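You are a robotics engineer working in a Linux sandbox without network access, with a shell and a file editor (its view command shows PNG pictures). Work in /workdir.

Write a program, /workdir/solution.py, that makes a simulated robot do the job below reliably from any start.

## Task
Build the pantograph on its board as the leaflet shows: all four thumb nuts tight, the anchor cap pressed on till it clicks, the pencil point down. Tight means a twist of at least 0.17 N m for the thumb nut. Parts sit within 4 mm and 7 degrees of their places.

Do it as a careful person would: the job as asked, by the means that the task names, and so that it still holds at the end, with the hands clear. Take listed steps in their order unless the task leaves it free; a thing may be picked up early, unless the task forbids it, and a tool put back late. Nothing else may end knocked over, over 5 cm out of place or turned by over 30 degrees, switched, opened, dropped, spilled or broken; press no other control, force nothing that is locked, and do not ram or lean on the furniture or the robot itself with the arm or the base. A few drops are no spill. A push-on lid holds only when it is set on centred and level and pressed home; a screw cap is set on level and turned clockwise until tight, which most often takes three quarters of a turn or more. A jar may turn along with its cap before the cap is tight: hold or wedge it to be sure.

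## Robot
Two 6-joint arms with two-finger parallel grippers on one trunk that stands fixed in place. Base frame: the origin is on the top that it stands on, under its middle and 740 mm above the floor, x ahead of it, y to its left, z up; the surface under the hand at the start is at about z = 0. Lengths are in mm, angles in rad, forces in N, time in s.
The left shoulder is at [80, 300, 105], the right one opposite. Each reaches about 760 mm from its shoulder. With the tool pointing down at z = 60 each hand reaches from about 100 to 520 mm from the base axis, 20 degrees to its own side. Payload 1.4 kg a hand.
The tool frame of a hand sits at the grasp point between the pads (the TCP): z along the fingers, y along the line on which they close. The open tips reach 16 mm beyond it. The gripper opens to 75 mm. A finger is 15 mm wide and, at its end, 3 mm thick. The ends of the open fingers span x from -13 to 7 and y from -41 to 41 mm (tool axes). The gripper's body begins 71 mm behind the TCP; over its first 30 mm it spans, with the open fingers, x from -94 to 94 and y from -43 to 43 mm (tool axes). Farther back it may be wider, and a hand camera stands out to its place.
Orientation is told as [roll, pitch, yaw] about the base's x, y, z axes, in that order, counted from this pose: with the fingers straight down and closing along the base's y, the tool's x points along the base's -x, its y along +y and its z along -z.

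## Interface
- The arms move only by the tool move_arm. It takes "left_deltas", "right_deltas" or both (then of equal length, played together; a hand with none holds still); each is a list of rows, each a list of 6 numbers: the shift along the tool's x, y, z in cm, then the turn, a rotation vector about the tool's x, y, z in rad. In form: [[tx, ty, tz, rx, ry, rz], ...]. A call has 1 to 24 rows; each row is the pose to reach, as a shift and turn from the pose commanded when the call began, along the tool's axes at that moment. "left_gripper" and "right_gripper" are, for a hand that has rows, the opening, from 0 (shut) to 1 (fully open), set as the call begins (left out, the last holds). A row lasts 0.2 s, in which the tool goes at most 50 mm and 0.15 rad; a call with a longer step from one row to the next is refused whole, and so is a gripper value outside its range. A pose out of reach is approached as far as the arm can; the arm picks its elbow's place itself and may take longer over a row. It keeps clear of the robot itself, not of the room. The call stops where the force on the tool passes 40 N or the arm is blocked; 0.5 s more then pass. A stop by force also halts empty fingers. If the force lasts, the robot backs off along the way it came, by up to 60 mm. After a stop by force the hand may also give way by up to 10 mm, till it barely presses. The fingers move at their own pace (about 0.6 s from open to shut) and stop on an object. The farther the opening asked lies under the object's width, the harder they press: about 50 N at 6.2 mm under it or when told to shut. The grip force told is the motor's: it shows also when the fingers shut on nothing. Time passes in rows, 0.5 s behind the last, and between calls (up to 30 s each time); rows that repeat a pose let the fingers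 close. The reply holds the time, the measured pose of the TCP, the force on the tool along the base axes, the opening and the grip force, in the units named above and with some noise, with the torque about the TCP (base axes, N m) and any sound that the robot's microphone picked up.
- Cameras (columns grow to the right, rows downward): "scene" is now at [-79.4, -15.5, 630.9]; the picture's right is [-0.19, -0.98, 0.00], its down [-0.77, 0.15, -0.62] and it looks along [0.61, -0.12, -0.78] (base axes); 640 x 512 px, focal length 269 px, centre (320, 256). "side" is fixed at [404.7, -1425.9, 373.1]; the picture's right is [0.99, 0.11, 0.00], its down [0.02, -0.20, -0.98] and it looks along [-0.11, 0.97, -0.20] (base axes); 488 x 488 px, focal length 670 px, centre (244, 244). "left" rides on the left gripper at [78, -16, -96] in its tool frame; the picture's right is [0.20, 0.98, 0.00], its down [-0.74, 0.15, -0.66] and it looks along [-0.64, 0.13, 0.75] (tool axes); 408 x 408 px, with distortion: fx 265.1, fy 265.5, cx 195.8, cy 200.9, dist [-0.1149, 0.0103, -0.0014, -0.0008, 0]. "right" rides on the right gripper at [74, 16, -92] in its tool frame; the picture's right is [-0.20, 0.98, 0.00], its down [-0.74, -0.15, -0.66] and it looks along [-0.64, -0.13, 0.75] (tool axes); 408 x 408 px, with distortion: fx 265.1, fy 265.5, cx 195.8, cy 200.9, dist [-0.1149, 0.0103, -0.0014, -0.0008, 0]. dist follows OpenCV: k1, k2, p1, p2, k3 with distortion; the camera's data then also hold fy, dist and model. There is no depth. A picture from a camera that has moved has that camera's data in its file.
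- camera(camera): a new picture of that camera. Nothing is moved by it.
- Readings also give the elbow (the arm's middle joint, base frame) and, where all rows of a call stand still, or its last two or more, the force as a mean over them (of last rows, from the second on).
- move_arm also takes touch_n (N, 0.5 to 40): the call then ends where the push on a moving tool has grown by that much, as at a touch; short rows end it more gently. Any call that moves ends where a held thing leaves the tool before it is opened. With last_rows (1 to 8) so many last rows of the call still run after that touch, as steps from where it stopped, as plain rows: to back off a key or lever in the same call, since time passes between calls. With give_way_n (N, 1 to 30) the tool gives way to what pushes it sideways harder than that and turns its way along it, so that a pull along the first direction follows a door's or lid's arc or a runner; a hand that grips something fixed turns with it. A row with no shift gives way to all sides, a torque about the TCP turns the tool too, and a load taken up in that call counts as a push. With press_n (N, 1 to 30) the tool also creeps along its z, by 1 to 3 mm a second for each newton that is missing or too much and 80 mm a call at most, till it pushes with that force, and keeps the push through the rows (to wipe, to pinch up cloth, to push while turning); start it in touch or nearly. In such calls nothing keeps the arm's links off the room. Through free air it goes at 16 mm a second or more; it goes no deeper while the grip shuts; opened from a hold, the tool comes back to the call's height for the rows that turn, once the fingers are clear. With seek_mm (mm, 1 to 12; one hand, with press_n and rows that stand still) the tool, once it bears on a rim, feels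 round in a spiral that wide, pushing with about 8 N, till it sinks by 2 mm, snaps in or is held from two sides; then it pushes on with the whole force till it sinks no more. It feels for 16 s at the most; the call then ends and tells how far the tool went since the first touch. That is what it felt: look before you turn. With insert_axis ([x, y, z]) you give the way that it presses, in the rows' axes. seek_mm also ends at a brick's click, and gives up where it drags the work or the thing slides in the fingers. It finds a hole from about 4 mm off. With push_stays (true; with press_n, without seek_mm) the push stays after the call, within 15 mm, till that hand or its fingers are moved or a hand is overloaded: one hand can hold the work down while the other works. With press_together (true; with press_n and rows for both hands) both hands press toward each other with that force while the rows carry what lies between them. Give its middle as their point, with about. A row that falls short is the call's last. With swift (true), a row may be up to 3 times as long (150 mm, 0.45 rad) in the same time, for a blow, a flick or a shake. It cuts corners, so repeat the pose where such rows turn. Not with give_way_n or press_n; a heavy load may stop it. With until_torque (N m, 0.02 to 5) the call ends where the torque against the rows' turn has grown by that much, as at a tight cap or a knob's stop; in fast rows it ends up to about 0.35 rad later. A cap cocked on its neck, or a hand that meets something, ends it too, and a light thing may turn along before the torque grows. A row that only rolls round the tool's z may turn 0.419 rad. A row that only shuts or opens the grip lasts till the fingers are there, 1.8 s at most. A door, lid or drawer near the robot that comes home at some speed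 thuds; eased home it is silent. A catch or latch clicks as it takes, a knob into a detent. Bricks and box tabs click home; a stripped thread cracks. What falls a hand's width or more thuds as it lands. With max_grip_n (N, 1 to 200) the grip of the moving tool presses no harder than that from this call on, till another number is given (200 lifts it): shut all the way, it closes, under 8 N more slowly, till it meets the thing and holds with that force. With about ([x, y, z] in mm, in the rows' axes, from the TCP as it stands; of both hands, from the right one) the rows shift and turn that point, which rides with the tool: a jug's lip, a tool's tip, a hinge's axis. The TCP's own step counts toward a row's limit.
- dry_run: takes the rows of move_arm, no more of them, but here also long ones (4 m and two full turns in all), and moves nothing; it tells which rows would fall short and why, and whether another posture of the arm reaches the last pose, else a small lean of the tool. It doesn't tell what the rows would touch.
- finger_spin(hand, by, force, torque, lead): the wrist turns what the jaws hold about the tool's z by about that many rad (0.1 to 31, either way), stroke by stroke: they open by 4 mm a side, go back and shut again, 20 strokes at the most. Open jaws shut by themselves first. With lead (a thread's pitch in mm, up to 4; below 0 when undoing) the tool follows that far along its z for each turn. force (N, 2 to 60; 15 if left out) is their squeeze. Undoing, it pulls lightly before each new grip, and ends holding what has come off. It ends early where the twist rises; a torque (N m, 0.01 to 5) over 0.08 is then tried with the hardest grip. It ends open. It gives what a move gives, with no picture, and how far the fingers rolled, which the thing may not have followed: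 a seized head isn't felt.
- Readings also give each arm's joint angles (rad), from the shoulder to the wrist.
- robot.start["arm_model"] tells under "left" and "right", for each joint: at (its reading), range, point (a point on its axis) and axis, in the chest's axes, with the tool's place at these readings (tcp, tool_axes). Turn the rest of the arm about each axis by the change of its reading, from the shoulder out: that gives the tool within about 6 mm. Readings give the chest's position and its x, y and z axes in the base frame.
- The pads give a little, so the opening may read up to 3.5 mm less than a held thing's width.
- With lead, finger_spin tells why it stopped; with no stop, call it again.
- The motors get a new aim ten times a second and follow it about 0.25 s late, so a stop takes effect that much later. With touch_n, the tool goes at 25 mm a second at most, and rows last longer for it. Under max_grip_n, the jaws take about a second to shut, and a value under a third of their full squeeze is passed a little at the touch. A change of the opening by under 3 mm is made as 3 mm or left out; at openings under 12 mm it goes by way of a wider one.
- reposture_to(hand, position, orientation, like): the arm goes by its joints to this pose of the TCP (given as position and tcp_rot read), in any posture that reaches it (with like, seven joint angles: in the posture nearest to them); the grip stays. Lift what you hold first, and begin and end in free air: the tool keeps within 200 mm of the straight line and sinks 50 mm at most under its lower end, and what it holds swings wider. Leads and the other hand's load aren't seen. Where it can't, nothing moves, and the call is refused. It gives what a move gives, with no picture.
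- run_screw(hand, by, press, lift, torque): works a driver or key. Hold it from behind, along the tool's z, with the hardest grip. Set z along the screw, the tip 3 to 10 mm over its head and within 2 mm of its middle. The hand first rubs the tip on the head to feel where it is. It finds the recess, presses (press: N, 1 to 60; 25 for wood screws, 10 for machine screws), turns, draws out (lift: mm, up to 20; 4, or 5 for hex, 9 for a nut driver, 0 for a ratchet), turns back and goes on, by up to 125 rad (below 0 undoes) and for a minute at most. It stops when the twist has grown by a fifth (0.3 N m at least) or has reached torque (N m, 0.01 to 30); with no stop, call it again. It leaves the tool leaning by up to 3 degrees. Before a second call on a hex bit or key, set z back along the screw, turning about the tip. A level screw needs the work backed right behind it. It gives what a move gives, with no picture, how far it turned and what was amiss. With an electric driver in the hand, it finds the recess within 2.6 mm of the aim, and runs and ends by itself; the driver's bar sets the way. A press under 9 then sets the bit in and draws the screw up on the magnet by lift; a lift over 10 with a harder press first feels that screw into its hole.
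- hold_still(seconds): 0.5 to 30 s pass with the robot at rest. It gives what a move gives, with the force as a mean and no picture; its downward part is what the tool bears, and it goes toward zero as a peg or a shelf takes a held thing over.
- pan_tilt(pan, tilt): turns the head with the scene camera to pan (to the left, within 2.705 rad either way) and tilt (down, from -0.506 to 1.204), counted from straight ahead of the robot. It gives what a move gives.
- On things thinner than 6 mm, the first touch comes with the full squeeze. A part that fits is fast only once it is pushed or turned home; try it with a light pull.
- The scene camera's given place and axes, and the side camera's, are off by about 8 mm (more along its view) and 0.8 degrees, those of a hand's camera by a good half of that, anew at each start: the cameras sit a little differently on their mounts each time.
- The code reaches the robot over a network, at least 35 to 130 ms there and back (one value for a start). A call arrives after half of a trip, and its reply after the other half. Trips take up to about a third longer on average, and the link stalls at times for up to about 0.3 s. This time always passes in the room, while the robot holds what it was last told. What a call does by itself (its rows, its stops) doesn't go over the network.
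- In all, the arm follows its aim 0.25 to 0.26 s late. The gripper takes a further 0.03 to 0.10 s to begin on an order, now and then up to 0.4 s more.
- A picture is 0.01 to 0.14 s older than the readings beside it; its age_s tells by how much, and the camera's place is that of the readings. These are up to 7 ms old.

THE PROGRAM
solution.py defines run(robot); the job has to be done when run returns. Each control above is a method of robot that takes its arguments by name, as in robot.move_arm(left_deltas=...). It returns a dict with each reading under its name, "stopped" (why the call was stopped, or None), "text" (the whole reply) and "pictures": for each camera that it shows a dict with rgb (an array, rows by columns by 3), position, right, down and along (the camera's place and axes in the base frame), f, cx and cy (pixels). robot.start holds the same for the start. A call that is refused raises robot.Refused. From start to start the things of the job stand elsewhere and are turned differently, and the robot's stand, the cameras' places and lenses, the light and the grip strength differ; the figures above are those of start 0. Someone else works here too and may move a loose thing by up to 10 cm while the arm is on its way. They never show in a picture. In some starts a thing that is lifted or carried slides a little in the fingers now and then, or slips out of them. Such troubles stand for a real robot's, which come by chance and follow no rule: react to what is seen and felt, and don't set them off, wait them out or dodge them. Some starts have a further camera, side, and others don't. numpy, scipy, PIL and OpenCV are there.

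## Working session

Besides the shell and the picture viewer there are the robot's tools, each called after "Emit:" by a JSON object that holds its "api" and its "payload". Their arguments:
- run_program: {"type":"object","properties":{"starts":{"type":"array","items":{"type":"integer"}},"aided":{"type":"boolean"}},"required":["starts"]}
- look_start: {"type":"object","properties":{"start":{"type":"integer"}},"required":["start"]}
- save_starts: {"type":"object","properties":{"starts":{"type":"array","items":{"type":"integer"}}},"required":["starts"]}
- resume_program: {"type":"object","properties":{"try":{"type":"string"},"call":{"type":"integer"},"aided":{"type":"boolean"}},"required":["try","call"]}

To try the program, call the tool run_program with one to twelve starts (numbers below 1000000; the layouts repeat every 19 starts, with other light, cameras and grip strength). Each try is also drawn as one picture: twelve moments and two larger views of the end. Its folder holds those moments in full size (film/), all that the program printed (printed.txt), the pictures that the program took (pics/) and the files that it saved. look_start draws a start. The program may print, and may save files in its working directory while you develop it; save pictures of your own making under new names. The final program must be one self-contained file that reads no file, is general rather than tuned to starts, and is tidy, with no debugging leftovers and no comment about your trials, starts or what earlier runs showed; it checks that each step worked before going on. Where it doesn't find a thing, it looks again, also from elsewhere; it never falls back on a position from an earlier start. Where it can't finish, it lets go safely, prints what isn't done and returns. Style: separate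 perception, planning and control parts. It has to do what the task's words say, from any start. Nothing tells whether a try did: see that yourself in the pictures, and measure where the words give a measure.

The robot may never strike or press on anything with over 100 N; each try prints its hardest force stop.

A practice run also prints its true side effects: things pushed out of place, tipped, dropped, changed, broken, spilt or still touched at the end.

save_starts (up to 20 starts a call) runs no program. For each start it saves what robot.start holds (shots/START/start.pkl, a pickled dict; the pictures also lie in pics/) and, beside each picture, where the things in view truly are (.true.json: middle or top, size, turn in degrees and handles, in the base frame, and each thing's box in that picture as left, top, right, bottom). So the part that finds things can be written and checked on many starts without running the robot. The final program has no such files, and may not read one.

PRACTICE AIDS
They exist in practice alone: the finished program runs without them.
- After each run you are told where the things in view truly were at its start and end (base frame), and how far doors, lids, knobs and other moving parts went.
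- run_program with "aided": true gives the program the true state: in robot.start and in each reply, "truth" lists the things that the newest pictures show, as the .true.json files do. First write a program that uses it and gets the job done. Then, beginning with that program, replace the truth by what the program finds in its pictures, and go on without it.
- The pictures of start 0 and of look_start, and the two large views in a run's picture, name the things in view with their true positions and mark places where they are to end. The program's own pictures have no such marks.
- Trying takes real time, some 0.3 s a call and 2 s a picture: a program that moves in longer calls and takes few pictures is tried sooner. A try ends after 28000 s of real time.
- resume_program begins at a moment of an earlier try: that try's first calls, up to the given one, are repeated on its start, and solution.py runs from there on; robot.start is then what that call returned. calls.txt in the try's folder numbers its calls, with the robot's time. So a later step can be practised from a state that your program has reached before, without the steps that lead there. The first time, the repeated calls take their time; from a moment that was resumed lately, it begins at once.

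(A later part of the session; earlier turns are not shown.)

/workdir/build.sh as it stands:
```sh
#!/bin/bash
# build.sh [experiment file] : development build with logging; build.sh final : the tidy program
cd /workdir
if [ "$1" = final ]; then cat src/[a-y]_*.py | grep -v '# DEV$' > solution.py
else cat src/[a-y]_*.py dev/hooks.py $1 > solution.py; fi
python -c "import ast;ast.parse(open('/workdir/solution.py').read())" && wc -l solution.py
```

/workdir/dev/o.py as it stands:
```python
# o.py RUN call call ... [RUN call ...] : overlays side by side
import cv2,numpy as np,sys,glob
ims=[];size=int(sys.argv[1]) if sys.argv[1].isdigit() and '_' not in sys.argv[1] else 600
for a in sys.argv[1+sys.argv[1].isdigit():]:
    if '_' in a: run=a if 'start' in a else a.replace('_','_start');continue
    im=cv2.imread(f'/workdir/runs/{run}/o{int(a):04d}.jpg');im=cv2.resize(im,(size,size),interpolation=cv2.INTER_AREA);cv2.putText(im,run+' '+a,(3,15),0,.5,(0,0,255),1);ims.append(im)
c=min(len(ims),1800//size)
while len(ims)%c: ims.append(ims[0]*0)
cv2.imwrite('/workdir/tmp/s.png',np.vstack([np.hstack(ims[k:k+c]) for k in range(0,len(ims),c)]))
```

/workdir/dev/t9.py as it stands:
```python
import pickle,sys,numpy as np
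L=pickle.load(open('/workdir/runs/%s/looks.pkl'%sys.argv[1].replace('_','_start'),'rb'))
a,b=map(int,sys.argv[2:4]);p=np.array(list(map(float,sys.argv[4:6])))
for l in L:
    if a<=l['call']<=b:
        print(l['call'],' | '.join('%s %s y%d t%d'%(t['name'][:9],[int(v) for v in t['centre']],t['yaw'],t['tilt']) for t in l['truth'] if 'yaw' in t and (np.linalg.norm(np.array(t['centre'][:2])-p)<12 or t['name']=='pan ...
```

```bash
cd /workdir; cat src/e_finding.py
```

```text
# ======================================================================================================
# Perception: the height of things, and finding them by their colours
# ======================================================================================================

class Terrain:
    """The height of all that stands on the table, but for some bodies, on a grid."""
    CORNER, CELL, SHAPE = np.array([-300.0, -900.0]), 1.5, np.array([760, 1200])
    REACHES = (1.5, 4.5, 9.0, 18.0)
    DEPTHS = {'pine pocket': 5.0, 'walnut pocket': BOARD_TOP - POCKET_FLOOR}

    def __init__(self, world, spared=()):
        self.heights = np.zeros(self.SHAPE, np.float32)
        for body in world.bodies:
            if body.known and body not in spared and not any(body.rides_on(arm) for arm in world.arms.values()):
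                for solid in body.solids:
                    self.add(solid, world.pose(body))
        sizes = [2 * round(reach / self.CELL) + 1 for reach in self.REACHES]
        self.widened = [cv2.dilate(self.heights, cv2.getStructuringElement(cv2.MORPH_ELLIPSE, (size, size))).ravel()
                        for size in sizes]

    def add(self, solid, pose):
        depth = self.DEPTHS.get(MATERIALS[solid.material])
        corners = (carry(pose, solid.vertices)[:, :2] - self.CORNER) / self.CELL
        low, high = np.clip([corners.min(0), corners.max(0) + 2], 0, self.SHAPE).astype(int)
        if (solid.flat and not depth) or (high <= low).any():
            return
        inside = np.zeros(high - low, np.uint8)
        cv2.fillConvexPoly(inside, cv2.convexHull(((corners - low)[:, ::-1] * 8).round().astype(np.int32)), 1, shift=3)
        cells = np.argwhere(inside) + low
        planes = solid.planes @ inverse(pose)
        planes = planes[planes[:, 2] > 0.1]
        tops = (-((cells * self.CELL + self.CORNER) @ planes[:, :2].T + planes[:, 3]) / planes[:, 2]).min(1)
        self.heights[tuple(cells.T)] = tops - depth if depth else np.maximum(self.heights[tuple(cells.T)], tops)

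    def cells(self, points):
        rows, columns = (((points[..., k] - self.CORNER[k]) / self.CELL + 0.5).astype(np.int32).clip(0, self.SHAPE[k] - 1)
                         for k in (0, 1))
        return rows * int(self.SHAPE[1]) + columns

    def under(self, points):
        return self.heights.ravel()[self.cells(points)]

    def gap(self, poses, points, enough):
        """For each pose, about how near these points that ride with it come to anything, up to enough."""
        gaps = []
        for batch in np.array_split(poses.astype(np.float32), len(poses) // 200 + 1):
            placed = (batch[:, :3, :3] @ points.T.astype(np.float32) + batch[:, :3, 3:]).transpose(0, 2, 1)
            cells = self.cells(placed)
            gaps.append(np.min([np.maximum((placed[..., 2] - widened[cells]).min(1), inner)
                                for inner, widened in zip((-np.inf,) + self.REACHES, self.widened) if inner < enough], 0))
        return np.minimum(np.concatenate(gaps), enough)


# The tones that the materials have from above, against the table, and how much they vary. Sheen makes them
# lighter and paler at once.
COLOURS = {'table': ((-0.1, 0, 0), (0.3, 0.035, 0.045)), 'paper': ((0.4, 0, 0), (0.2, 0.035, 0.045)),
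           'walnut': ((-0.55, 0.275, 0.23), (0.22, 0.04, 0.055)), 'pine': ((-0.1, 0.125, 0.22), (0.32, 0.028, 0.05)),
           'beech': ((-0.25, 0.215, 0.29), (0.3, 0.034, 0.045)), 'brass': ((-0.65, 0.27, 0.78), (0.4, 0.09, 0.2)),
           'black': ((-1.35, 0.08, 0.09), (0.33, 0.09, 0.13)), 'red': ((-0.9, 0.78, 0.15), (0.37, 0.18, 0.15)),
           'blue': ((-0.6, -0.45, -0.35), (0.4, 0.18, 0.13))}
WHITENING = np.linalg.cholesky(np.linalg.inv([[1, -0.35, -0.3], [-0.35, 1, 0.65], [-0.3, 0.65, 1]]))
LOOK_ALIKES = {'red': ['ring'], 'black': ['walnut pocket', 'gripper']}


class Colours:
    """Tells for each pixel of a view how much it looks like each material, from -0.5 to 1."""

    def __init__(self, view):
        self.view, world = view, view.world
        self.blocked = view.hidden | view.cover([body for body in world.bodies if body.known and body.name in
                                                 ('stand', 'leaflet')], 2) | self.arms()
        tones = view.tones - self.grey()
        self.distances = {name: np.square((tones - mean) / sigma @ WHITENING).sum(-1) / 2 + np.log(sigma).sum()
                          for name, (mean, sigma) in COLOURS.items()}

    def arms(self):
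        view, mask = self.view, np.zeros(self.view.image.shape[:2], np.uint8)
        for hand, arm in view.world.arms.items():
            if not view.camera.rides_on(arm):
                balls = [(*place_of(pose), radius) for pose, radius in zip(links(hand, arm.joints), (45, 42, 55, 50, 50))]
                balls += [(*carry(arm.tool(), (0, 0, -95)), 105), (*carry(arm.tool(), (0, 0, 0)), 48)]
                for ball in np.vstack([np.linspace(a, b, 10) for a, b in zip(balls, balls[1:])]):
                    point = carry(inverse(view.world.pose(view.camera)), ball[:3])
                    if point[2] > max(ball[3], 0.4 * np.linalg.norm(point)):
                        radius = view.focal[0] * ball[3] * np.linalg.norm(point) ** 0.5 / point[2] ** 1.5
                        cv2.circle(mask, view.project(point).round().astype(int).tolist(), int(radius), 1, -1)
        return mask > 0

    def grey(self):
        """The tone that the table has in this picture, judged from the surfaces that are known."""
        view = self.view
        pixels = np.argwhere(~self.blocked[::8, ::8]) * 8
        rays = view.rays(pixels[:, ::-1].astype(float))
        depth, _, material = view.cast(rays, view.placed())
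        x, y, _ = carry(view.world.pose(view.camera), rays * depth[:, None]).T
        far = 450 if all(body.known for body in view.world.bodies if 'board' in body.name) else 165
        names = np.array(MATERIALS)[material]
        sure = np.isin(names, ('walnut', 'pine')) | ((names == 'table') & (x > 0) & (x < far) & (np.abs(y) < 420))
        if sure.sum() < 20:
            names[:], sure[:] = 'table', True
        return np.median(view.tones[tuple(pixels[sure].T)] - [COLOURS[name][0] for name in names[sure]], 0)

    def evidence(self, *names):
        own, other = (np.min([distance for name, distance in self.distances.items() if (name in names) == wanted], 0)
                      for wanted in (True, False))
        return np.where(self.blocked, 0, np.clip((other - own) / 1.5, -0.5, 1)).astype(np.float32)

    def unexplained(self, part):
        """The evidence for each of a part's colours, less what other known things account for."""
        others, found = [body for body in self.view.world.bodies if body.known and body is not part], {}
        for colour in part.kind.colours:
            alike = [MATERIALS.index(name) for name in [colour] + LOOK_ALIKES.get(colour, [])]
            evidence = self.evidence(colour)
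            found[colour] = np.where(self.view.cover(others, 2, alike), np.minimum(evidence, -0.1), evidence)
        return found


def likeness(view, evidence, part, pose):
    """How well the part, in a pose from the camera, covers its colours in the view and nothing else: 1 at best, and
    not a number where the view cannot tell."""
    reach = 2 * int(6 * view.focal[0] / max(np.linalg.norm(place_of(pose)), 100)) + 1
    whole, scores = view.silhouette([(solid, pose) for solid in part.solids], 0), []
    if whole.sum() < 8:
        return np.nan
    rays = view.rays(np.argwhere(whole)[:, ::-1].astype(float))
    depth, _, material = view.cast(rays, [(part, pose)])
    free = view.cast(rays, view.placed(but=part))[0] > depth - 3
    for colour, image in evidence.items():
        own, mask = material == MATERIALS.index(colour), np.zeros(whole.shape, np.uint8)
        mask[whole] = own
        values = image[whole][own & free]
        if np.count_nonzero(values) > max(8, 0.3 * own.sum()):
            close = image[cv2.dilate(mask, np.ones((reach, reach))) > 0]
            scores.append(values.sum() / max(np.maximum(close, 0).sum(), np.abs(values).sum()))
    return np.mean(scores) if scores else np.nan


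def end_patches(part):
    """Spots on a bar near its two ends, and spots beyond them."""
    half = part.solids[0].vertices[:, 0].max()
    return np.array([ring(5, BAR_THICKNESS, 8, (side * (half + beyond), 0)) for beyond in (-35, 30) for side in (-1, 1)])


def ends_seen(view, evidence, part, pose):
    """Tells bars apart by their length: for each end patch, 1 if the view agrees, -1 if not, 0 if it cannot tell."""
    if not part.kind.is_bar:
        return np.ones(4)
    pixels = view.project(carry(pose, end_patches(part)))
    wood = np.max(list(evidence.values()), 0)[view.index(pixels)] * view.inside(pixels)
    there, absent = wood.mean(1) > 0.4, wood.mean(1) < np.array([-0.25, -0.25, 0, 0])
    return np.where((wood != 0).all(1), (1 * there - absent) * [1, 1, -1, -1], 0)


def plausibility(view, evidence, part, pose):
    """The likeness, less for a bar whose ends are not seen, and none for one of the wrong length."""
    ends = ends_seen(view, evidence, part, pose)
    return likeness(view, evidence, part, pose) * (0.6 + 0.1 * ends.sum()) * (ends.min() >= 0)


def face_seen(view, nut, pose):
    """Tells a nut's faces apart: the flat one is evenly lit, the one with the collar is not. From -1 to 1 as the view
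    disagrees or agrees with the pose; 0 if it cannot tell."""
    facing = unit(place_of(inverse(pose)) - nut.kind.middle)[2]
    points = np.vstack([ring(radius, NUT_HEIGHT if facing > 0 else NUT_COLLAR - 1.5) for radius in range(5, 10)])
    spots, others = carry(pose, points), view.placed(but=nut)
    pixels = view.project(spots)
    free = view.shows(pixels) & (view.cast(unit(spots), others)[0] > np.linalg.norm(spots, axis=1) - 1)
    if abs(facing) < 0.5 or free.mean() < 0.95:
        return 0.0
    soft = cv2.GaussianBlur(view.tones[..., 0], (0, 0), 0.8)
    lightness = cv2.remap(soft, pixels[None].astype(np.float32), None, cv2.INTER_LINEAR)[0]
    smooth = np.c_[points[:, :2], np.ones(len(points)), np.hypot(*points[:, :2].T)]
    unevenness = np.std(lightness - smooth @ np.linalg.lstsq(smooth, lightness, rcond=None)[0])
    return -np.sign(facing) * np.clip(np.log(unevenness / 0.05 + 1e-3), -1, 1)


def sightings(view, evidence, footprint, height, yaws, cell, count):
    """Lays the evidence flat at a height and gives the best (score, pose) matches of a convex footprint in it."""
    grid = np.stack([*np.meshgrid(np.arange(-40, 660, cell), np.arange(-620, 700, cell), indexing='ij')], -1)
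    points = carry(inverse(view.world.pose(view.camera)) @ shift(0, 0, height), np.pad(grid, ((0, 0), (0, 0), (0, 1))))
    pixels = np.where(points[..., 2:] > 0.3 * np.linalg.norm(points, axis=-1, keepdims=True), view.project(points), -9)
    flat = cv2.remap(evidence, pixels.astype(np.float32), None, cv2.INTER_LINEAR)
    rim = int(np.ceil(9 / cell))
    half = int(np.linalg.norm(footprint[:, :2], axis=1).max() / cell) + rim + 3
    scores = []
    for yaw in yaws:
        shape = np.zeros((2 * half + 1,) * 2, np.uint8)
        corners = (carry(turn(Z * yaw), footprint)[:, 1::-1] / cell + half) * 8
        cv2.fillConvexPoly(shape, cv2.convexHull(corners.round().astype(np.int32)), 1, shift=3)
        inner, outer = (cv2.dilate(shape, cv2.getStructuringElement(cv2.MORPH_ELLIPSE, (2 * k + 1,) * 2)) for k in (1, 1 + rim))
        inside, around = (cv2.filter2D(image, -1, mask / mask.sum(), borderType=cv2.BORDER_CONSTANT)
                          for image, mask in ((flat, shape), (np.maximum(flat, 0), outer - inner)))
        scores.append(inside - 0.8 * around)
    reachable = np.min([apart(grid, arm_base(hand)) for hand in HANDS], 0) < 560
    score, which, found = np.where(reachable, np.max(scores, 0), -1), np.argmax(scores, 0), []
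    for _ in range(count):
        best = np.unravel_index(score.argmax(), score.shape)
        pose = shift(*grid[best], height) @ turn(Z * yaws[which[best]])
        found.append((score[best], pose))
        score[(np.abs((grid - grid[best]) @ pose[:2, :2]) < np.maximum(0.8 * np.ptp(footprint[:, :2], axis=0), 20)).all(-1)] = -1
    return found


def part_sightings(view, evidence, part, count):
    """The (score, pose) pairs of where a view shows something like the part; each lies on the ray to its middle."""
    kind = part.kind
    footprint = carry(kind.lying(turn(Y * kind.rests[0] * DEG)), kind.solids[0].vertices)
    long = np.ptp(footprint[:, 0]) > 40
    found = sightings(view, np.max(list(evidence.values()), 0), footprint * [1, 0.9, 1] if long else footprint * 0.8,
                      25, np.arange(0, 180, 4 if long else 180) * DEG, 2.5, count)
    return [(score, pose) for score, pose in found if score > (0.12 if long else 0.2)]


def attitudes(kind, yaw):
    """The ways that a part may lie, the usual ones first, each with whether that is a flat and steady one."""
    if kind.is_bar:
        return [(turn(Z * (yaw + half)), steady) for steady in (True, False) for half in (0, np.pi)[:3 - kind.turns]]
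    if 0 not in kind.rests:
        return [(turn(Z * (yaw + half)) @ turn(Y * 90 * DEG), steady) for steady in (True, False) for half in (0, np.pi)]
    ways = [(turn(Y * tilt * DEG) @ turn(Z * yaw * DEG), True) for tilt in kind.rests if tilt != 90
            for yaw in ((0, 20, 40) if kind.turns else (0,))]
    leaning = [(90, 12, True), (25, 6, False), (52, 8, False), (120, 8, False)]
    return ways + [(turn(Z * 2 * np.pi * k / count) @ turn(Y * tilt * DEG), steady)
                   for tilt, count, steady in leaning for k in range(count)]


def resting_poses(terrain, kind, eye, sighting, attitude):
    """The poses with this attitude, borne by the terrain, whose middle lies on the ray from the eye to a sighting."""
    lying, ray = kind.lying(attitude), place_of(sighting) - eye
    around = terrain.under(place_of(sighting) + np.vstack([ring(radius, 0) for radius in range(0, 49, 8)]))
    for level in np.unique(around[around < 60].round()):
        x, y, _ = eye + ray * (level + carry(lying, kind.middle)[2] - eye[2]) / ray[2]
        pose = shift(x, y, level) @ lying
        skin = carry(pose, kind.skin)
        heights = terrain.under(skin) - level
        borne, blocked = np.mean(np.abs(heights[skin[:, 2] < level + 1.5]) < 1.5), np.mean(heights > 1.5)
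        if (borne > 0.04 and blocked < 0.03) if kind.is_bar else (borne > 0.3 and blocked < 0.45):
            yield pose


def sliding(pose, distance, angle, lift=0.02, tilt=1e-4, point=(0, 0, 0)):
    """The covariance, in a body's own axes, of its moving about on a level top."""
    axes = adjoint(shift(*point) @ inverse(pose) @ shift(*place_of(pose)))
    return axes @ spread(distance, distance, lift, tilt, tilt, angle) @ axes.T


class Guess:
    """A way that a part may lie, with its pose counted from a nearby body, and how well views bear it out."""

    def __init__(self, world, part, near, pose, steady):
        self.part, self.near, self.steady, self.scores, self.ends = part, near, steady, [], np.zeros(4)
        self.first = self.pose = inverse(world.pose(near)) @ pose
        self.covariance = self.doubt(pose)

    def doubt(self, pose):
        kind = self.part.kind
        return sliding(pose, *((5, 0.05) if kind.is_bar else (3, 0.25)),
                       *((0.4, 0.005) if self.steady else (4, 0.1) if kind.is_bar else (2, 0.2)), kind.middle)

    @property
    def score(self):
        standing = self.part.kind.is_pivot and tilt_of(self.first) < 0.1
        lifted = abs(carry(self.pose, self.part.kind.middle)[2] - carry(self.first, self.part.kind.middle)[2])
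        return (np.mean(self.scores) + self.steady * (0.06 - 0.02 * np.clip(lifted - 1.5, 0, 5)) + 0.06 * standing
                - 0.5 * (self.ends.min() < 0))

    def test(self, view, evidence):
        """Fits the guess to one more view and scores its outline and its colours; False if it is not in view."""
        frame, covariance = view.pose_of(self.near), self.covariance + spread(*[0.6] * 3, *[0.005] * 3)
        fit = track(view, self.part, frame @ self.pose, covariance)
        if fit.information is None:
            return False
        self.pose = inverse(frame) @ fit.pose
        self.covariance = np.linalg.inv(np.linalg.inv(covariance) + 0.5 * fit.information)
        self.ends += ends_seen(view, evidence, self.part, fit.pose)
        self.scores.append(0.5 * (fit.quality + np.nan_to_num(likeness(view, evidence, self.part, fit.pose), nan=0.4)))
        if self.part.name == 'thumb nut':
            self.scores[-1] += 0.15 * min(face_seen(view, self.part, fit.pose), 0)
        self.dev = getattr(self, 'dev', []) + [(round(fit.quality, 2), round(float(2 * self.scores[-1] - fit.quality), 2))]  # DEV
        return True

    def settled(self):
        """The fitted pose; for a steady one, with the height and the tilt that it must have."""
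        if not self.steady:
            return self.pose
        before, after = (carry(pose, self.part.kind.middle) for pose in (self.first, self.pose))
        return shift(*(after - before)[:2]) @ about(before, turn(Z * yaw_of(self.pose @ inverse(self.first)))) @ self.first
```

```bash
cd /workdir/dev; python o.py 620 037_14 8 137 139 141 && echo ok
```

```text
ok
```

View /workdir/tmp/s.png

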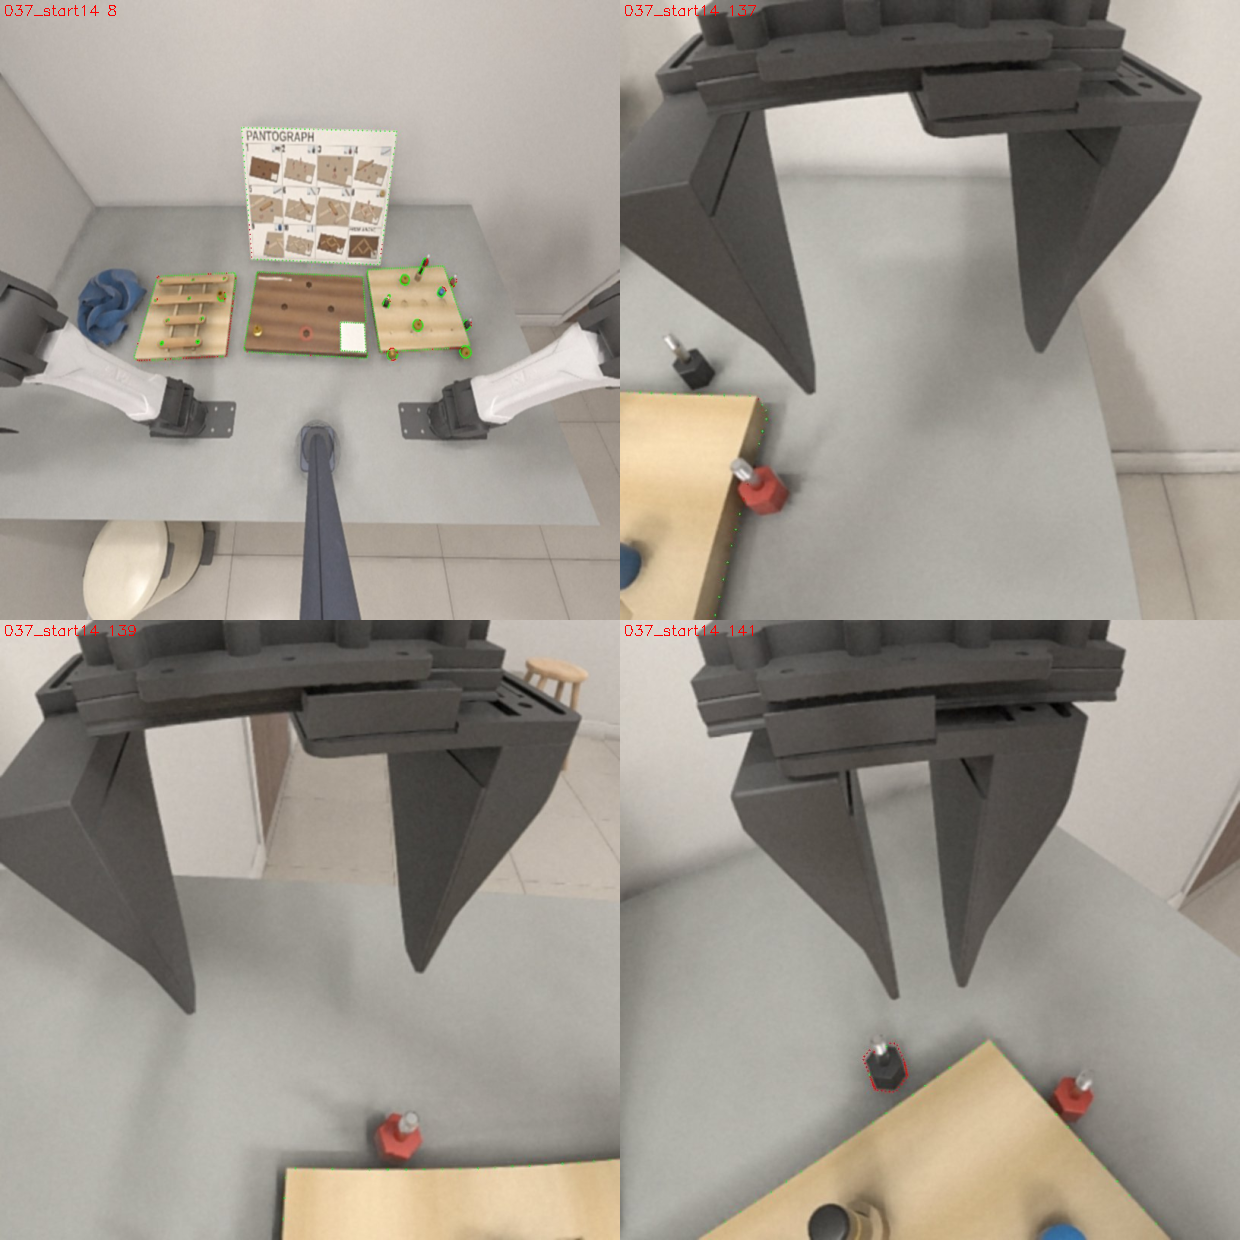

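```bash
cd /workdir/dev; ./lg 037_9 1832 2000 'offset|line up|found' 300 | head -60; python t9.py 037_9 1020 1075 256 -287 | cut -c1-200 | head -30
```

```text
1832.0 c1001 DONE thumb nut on the right pivot 0
1832.0 c1001 CHECKPOINT 1001 cpu 124
1844.3 c1006 look 1006 r: pivot_board 44 q0.91 d0.8/2
1844.3 c1006 guesses 12 False 0.95 u50 z-1 [((0.97), 0.93)] | 0.93 u51 z-1 [((0.94), 0.93)] | 0.93 u49 z-2 [((0.93), 0.94)] | 0.93 u51 z-1 [((0.93), 0.93)]
1851.2 c1008 look 1008 r: pivot_board 50 q0.88 d0.5/2
1851.2 c1008 guesses 12 False 0.90 u53 z-1 [((0.97), 0.93), ((0.85), 0.84)] | 0.88 u52 z-1 [((0.94), 0.93), ((0.79), 0.87)] | 0.88 u52 z-1 [((0.92), 0.93), ((0.81), 0.84)] | 0.87 u52 z-1 [((0.93), 0.93), ((0.78), 0.85)]
1851.2 c1008 ADOPTED thumb nut true-est [-1.2 1.8] low -6.0/-0.1 tilt 55/53
1851.2 c1008 PUSH thumb nut cost 5.2 right width 12.0 from [ 366.15 -314.22 12.31] tip [23.88 -0.77 6. ] z [ 0. 0. -1.] by [-29.98 0.97 0. ]
1857.8 c1010 look 1010 r: thumb_nut 51 q0.81 d2.3/616; pivot_board 34 q0.91 d0.8/2
1860.0 c1012 look 1012 r: pivot_board 29 q0.90 d0.2/0
1862.3 c1014 look 1014 r: pivot_board 19 q0.85 d0.2/0
1872.7 c1020 look 1020 r: pivot_board 36 q0.92 d0.4/1
1872.7 c1020 guesses 12 False 0.86 u35 z2 [((0.86), 0.86)] | 0.81 u35 z2 [((0.79), 0.83)] | 0.81 u34 z0 [((0.74), 0.88)] | 0.76 u32 z0 [((0.66), 0.86)]
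1879.2 c1022 look 1022 r: pivot_board 36 q0.86 d0.7/2
1879.2 c1022 guesses 12 False 0.78 u36 z2 [((0.86), 0.86), ((0.54), 0.86)] | 0.76 u36 z2 [((0.79), 0.83), ((0.56), 0.86)] | 0.75 u35 z2 [((0.74), 0.88), ((0.53), 0.86)] | 0.72 u34 z2 [((0.66), 0.86), ((0.52), 0.84)]
1879.2 c1022 ADOPTED thumb nut true-est [-0.3 0.5] low -6.0/2.4 tilt 38/36
1879.2 c1022 PUSH thumb nut cost 5.1 right width 0 from [ 341.27 -313.64 13.53] tip [24.42 -0.46 8.38] z [ 0. 0. -1.] by [-68.17 -15.92 0. ]
1890.3 c1025 look 1025 r: thumb_nut 51 q0.65 d6.8/110; pivot_board 45 q0.93 d0.5/2
1892.4 c1027 look 1027 r: pivot_board 38 q0.95 d0.2/1
1894.7 c1029 look 1029 r: pivot_board 30 q0.90 d0.1/1
1897.0 c1031 look 1031 r: pivot_board 29 q0.90 d0.0/0
1900.2 c1034 look 1034 r: pivot_board 33 q0.97 d0.3/1
1906.7 c1038 look 1038 r: pivot_board 35 q0.92 d0.3/1
1906.7 c1038 guesses 12 False 0.87 S0 z0 [((0.69), 0.94)] | 0.85 u11 z1 [((0.78), 0.93)] | 0.85 u6 z2 [((0.78), 0.93)] | 0.85 u6 z2 [((0.77), 0.93)]
1913.8 c1040 look 1040 r: pivot_board 20 q0.69 d0.7/2; pivot_board 24 q0.74 d0.7/2; pivot_board 23 q0.74 d1.0/1
1913.8 c1040 guesses 12 False 0.83 S0 z-0 [((0.69), 0.94), ((0.62), 0.85)] | 0.78 u5 z1 [((0.77), 0.93), ((0.57), 0.87)] | 0.78 u6 z1 [((0.77), 0.92), ((0.55), 0.88)] | 0.78 u5 z1 [((0.78), 0.93), ((0.53), 0.87)]
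1913.8 c1040 ADOPTED thumb nut true-est [1.1 0.1] low 0.0/-0.0 tilt 0/0
1913.8 c1040 PLAN thumb nut cost 8.1 take 4.2 direct 8.1 right final grip [-3.71 0. 20.23] lean -18 q [ 0.03 -0.06 0.7 -0.67 -0.32 -1.66] [ 1.14 0.72 -0.52 -0.5 0.21 0.71]
1924.7 c1043 look 1043 r: thumb_nut 50 q0.57 d0.3/53; pivot_board 38 q0.95 d0.5/2; thumb_nut 36 q0.94 d0.5/78
1926.8 c1045 look 1045 r: pivot_board 34 q0.97 d0.4/1; thumb_nut 35 q0.94 d0.3/36
1930.7 c1048 look 1048 r: pivot_board 31 q0.97 d0.5/1; thumb_nut 35 q0.92 d0.3/52
1939.0 c1055 look 1055 r: pivot_board 30 q0.97 d0.3/0; thumb_nut 34 q0.89 d0.3/7
1939.0 c1055 before grip true-est [0.5 0. ] low 0.0/-0.1 tilt 0/0
1941.2 c1057 gripped 0.0 39.1
1942.4 c1058 SETBACK the grip has missed
1949.4 c1062 look 1062 r: pivot_board 26 q0.85 d0.9/2
1949.4 c1062 guesses 12 False 0.99 S0 z1 [((0.91), 0.95)] | 0.93 u2 z5 [((0.94), 0.91)] | 0.93 u1 z4 [((0.92), 0.93)] | 0.92 u1 z4 [((0.92), 0.92)]
1955.6 c1064 look 1064 r: pivot_board 26 q0.89 d0.8/2
1955.6 c1064 guesses 12 False 0.94 S0 z-0 [((0.91), 0.95), ((0.77), 0.89)] | 0.89 u3 z0 [((0.92), 0.93), ((0.81), 0.9)] | 0.88 u3 z-0 [((0.92), 0.92), ((0.77), 0.9)] | 0.88 u2 z-0 [((0.92), 0.91), ((0.77), 0.89)]
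1955.6 c1064 ADOPTED thumb nut true-est [-0.2 0.6] low 0.0/0.1 tilt 0/0
1955.6 c1064 PLAN thumb nut cost 6.4 take 2.4 direct 6.4 right final grip [-3.71 0. 20.23] lean -18 q [-0.12 -0. 0.65 -0.67 0.3 1.7 ] [ 1.14 0.72 -0.52 -0.5 0.21 0.71]
1959.8 c1066 look 1066 r: thumb_nut 52 q0.79 d0.4/71; pivot_board 58 q0.86 d1.8/4; thumb_nut 51 q0.55 d1.2/6; thumb_nut 51 q0.55 d1.2/6; thumb_nut 51 q0.67 d1.5/54
1962.1 c1068 look 1068 r: pivot_board 46 q0.84 d1.1/2; !thumb_nut 51 q0.50 d0.2/11; !thumb_nut 51 q0.50 d0.2/11; !thumb_nut 51 q0.50 d0.2/22
1964.6 c1070 look 1070 r: pivot_board 24 q0.65 d0.6/1; pivot_board 40 q0.74 d0.3/0; pivot_board 40 q0.87 d2.4/5; thumb_nut 50 q0.62 d0.2/18; thumb_nut 50 q0.62 d0.2/18; thumb_nut 52 q0.60 d0.5/43
1965.9 c1072 look 1072 r: pivot_board 36 q0.83 d0.7/2; thumb_nut 51 q0.55 d0.3/18
1965.9 c1072 before grip true-est [-1.1 0.5] low 0.0/-0.6 tilt 0/0
1968.2 c1074 gripped 22.3 51.0
1968.2 c1074 in hand [ -0.5 0.09 0.68 -10.79 1.11 2.54]
1970.3 c1076 look 1076 r: pivot_board 48 q0.90 d0.4/1; thumb_nut 29 q0.83 d0.8/19
1970.3 c1076 grip check [ -0.48 -0.04 0.13 2.53 -14.82 -7.23] true-est [-0.8 1.9] low 18.0/17.6 tilt 1/1
1976.4 c1079 look 1079 r: board 73 q0.99 d0.7/3; plain_long_bar 55 q0.86 d0.4/1; short_bar 41 q0.93 d0.1/1; socket_bar 10 q0.91 d0.3/0; short_bar 38 q0.85 d0.1/1; thumb_nut 50 q0.86 d0.2/1; thumb_nut 31 q0.66 d0.2/5; thumb_nut 29 q0.80 d0.8/5
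1976.4 c1079 grip check [-0.4 -0. 0.25 -0.96 -6.6 2.35] true-est [0.3 0.5] low 75.0/75.1 tilt 2/0
1978.5 c1081 look 1081 r: board 71 q0.99 d0.2/1; plain_long_bar 49 q0.86 d0.3/1; short_bar 43 q0.93 d0.1/1; socket_bar 9 q0.90 d0.1/0; short_bar 25 q0.85 d0.1/0; thumb_nut 45 q0.70 d0.2/1; thumb_nut 27 q0.65 d0.2/3
1981.2 c1084 look 1084 r: board 72 q0.99 d0.3/0; plain_long_bar 50 q0.88 d0.2/1; short_bar 43 q0.91 d0.1/1; short_bar 25 q0.85 d0.1/0; thumb_nut 45 q0.78 d0.2/1; thumb_nut 24 q0.63 d0.0/5
1983.3 c1085 sunk 1.5
1983.3 c1086 look 1086 r: board 66 q0.99 d0.7/2; plain_long_bar 46 q0.87 d0.1/1; short_bar 42 q0.95 d0.2/1; short_bar 22 q0.83 d0.1/0; thumb_nut 46 q0.70 d0.2/1; thumb_nut 18 q0.59 d0.2/4
1991.3 c1087 twist 120 of 120 0.14 False T [-0.02, 0.0, 0.09] F [-3.3, -9.7, -1.7] 22.3
1995.4 c1091 look 1091 r: board 123 q0.85 d0.6/1; plain_long_bar 71 q0.97 d0.4/2; short_bar 30 q0.58 d0.2/1; short_bar 31 q0.94 d0.1/1; thumb_nut 51 q0.68 d0.3/1; thumb_nut 51 q0.67 d0.5/24
1995.4 c1091 SEATED thumb nut [ -0.25 0.02 6.19 3.24 -20.13 0. ] true-est [ 0.8 -0.1] low 51.0/50.8 tilt 0/1
1995.4 c1091 CHECKPOINT 1091 cpu 152
1020 pantograp [329, 132, 23] y-89 t0
1022 pantograp [329, 132, 23] y-89 t0
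1025 pantograp [329, 132, 23] y-89 t0
1027 pantograp [329, 132, 23] y-89 t0
1029 pantograp [329, 132, 23] y-89 t0
1031 pantograp [329, 132, 23] y-89 t0
1034 pantograp [329, 132, 23] y-89 t0
1038 pantograp [329, 132, 23] y-89 t0
1040 pantograp [329, 132, 23] y-89 t0
1043 pantograp [329, 132, 23] y-89 t0
1045 pantograp [329, 132, 23] y-89 t0
1048 pantograp [329, 132, 23] y-89 t0
1055 pantograp [329, 132, 23] y-89 t0
1062 pantograp [329, 132, 23] y-89 t0
1064 pantograp [329, 132, 23] y-89 t0
1066 pantograp [329, 132, 23] y-89 t0
1068 pantograp [329, 132, 23] y-89 t0
1070 pantograp [329, 132, 23] y-89 t0
1072 pantograp [329, 132, 23] y-89 t0
```

```bash
cd /workdir/dev; grep -n "class Setback" -A4 ../src/*.py; cat ../res.sh ../exp/res.py; ls ../runs/037_start17/*.pkl | tail -30 | tr '\n' ' '; cat ed.py
```

```text
../src/a_geometry.py:16:class Setback(Exception):
../src/a_geometry.py-17-    """A step went otherwise than planned."""
../src/a_geometry.py-18-
../src/a_geometry.py-19-
../src/a_geometry.py-20-# ======================================================================================================
#!/bin/bash
# res.sh RUN_S CALL [steps end] : build a program that resumes from a checkpoint
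cd /workdir
cat > exp/res.py <<X
def run(robot):
    robot = Counting(robot)
    bench = restore(robot, '/workdir/runs/${1/_/_start}/state$2.pkl')
    try:
        work(bench, bench.steps[:${3:-99}])
    except Setback as s:
        tell('STOP', s)
    checkpoint(bench)
X
./build.sh exp/res.py
def run(robot):
    robot = Counting(robot)
    bench = restore(robot, '/workdir/runs/030_start5/state349.pkl')
    try:
        work(bench, bench.steps[:9])
    except Setback as s:
        tell('STOP', s)
    checkpoint(bench)
../runs/037_start17/looks.pkl ../runs/037_start17/moves.pkl ../runs/037_start17/state1017.pkl ../runs/037_start17/state105.pkl ../runs/037_start17/state1054.pkl ../runs/037_start17/state1230.pkl ../runs/037_start17/state1321.pkl ../runs/037_start17/state1363.pkl ../runs/037_start17/state1367.pkl ../runs/037_start17/state153.pkl ../runs/037_start17/state185.pkl ../runs/037_start17/state22.pkl ../runs/037_start17/state231.pkl ../runs/037_start17/state268.pkl ../runs/037_start17/state294.pkl ../runs/037_start17/state339.pkl ../runs/037_start17/state379.pkl ../runs/037_start17/state410.pkl ../runs/037_start17/state573.pkl ../runs/037_start17/state608.pkl ../runs/037_start17/state69.pkl ../runs/037_start17/state829.pkl ../runs/037_start17/state864.pkl def sub(p,*pairs):
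    p='/workdir/'+p;s=open(p).read()
    for a,b in pairs:
        assert s.count(a)==1,(p,a,s.count(a));s=s.replace(a,b)
    open(p,'w').write(s)
def cut(p,start,end,new):
    p='/workdir/'+p;s=open(p).read();assert s.count(start)==1,(start,s.count(start));a=s.index(start);b=s.index(end,a+1) if end else len(s)
    open(p,'w').write(s[:a]+new+s[b:])
```

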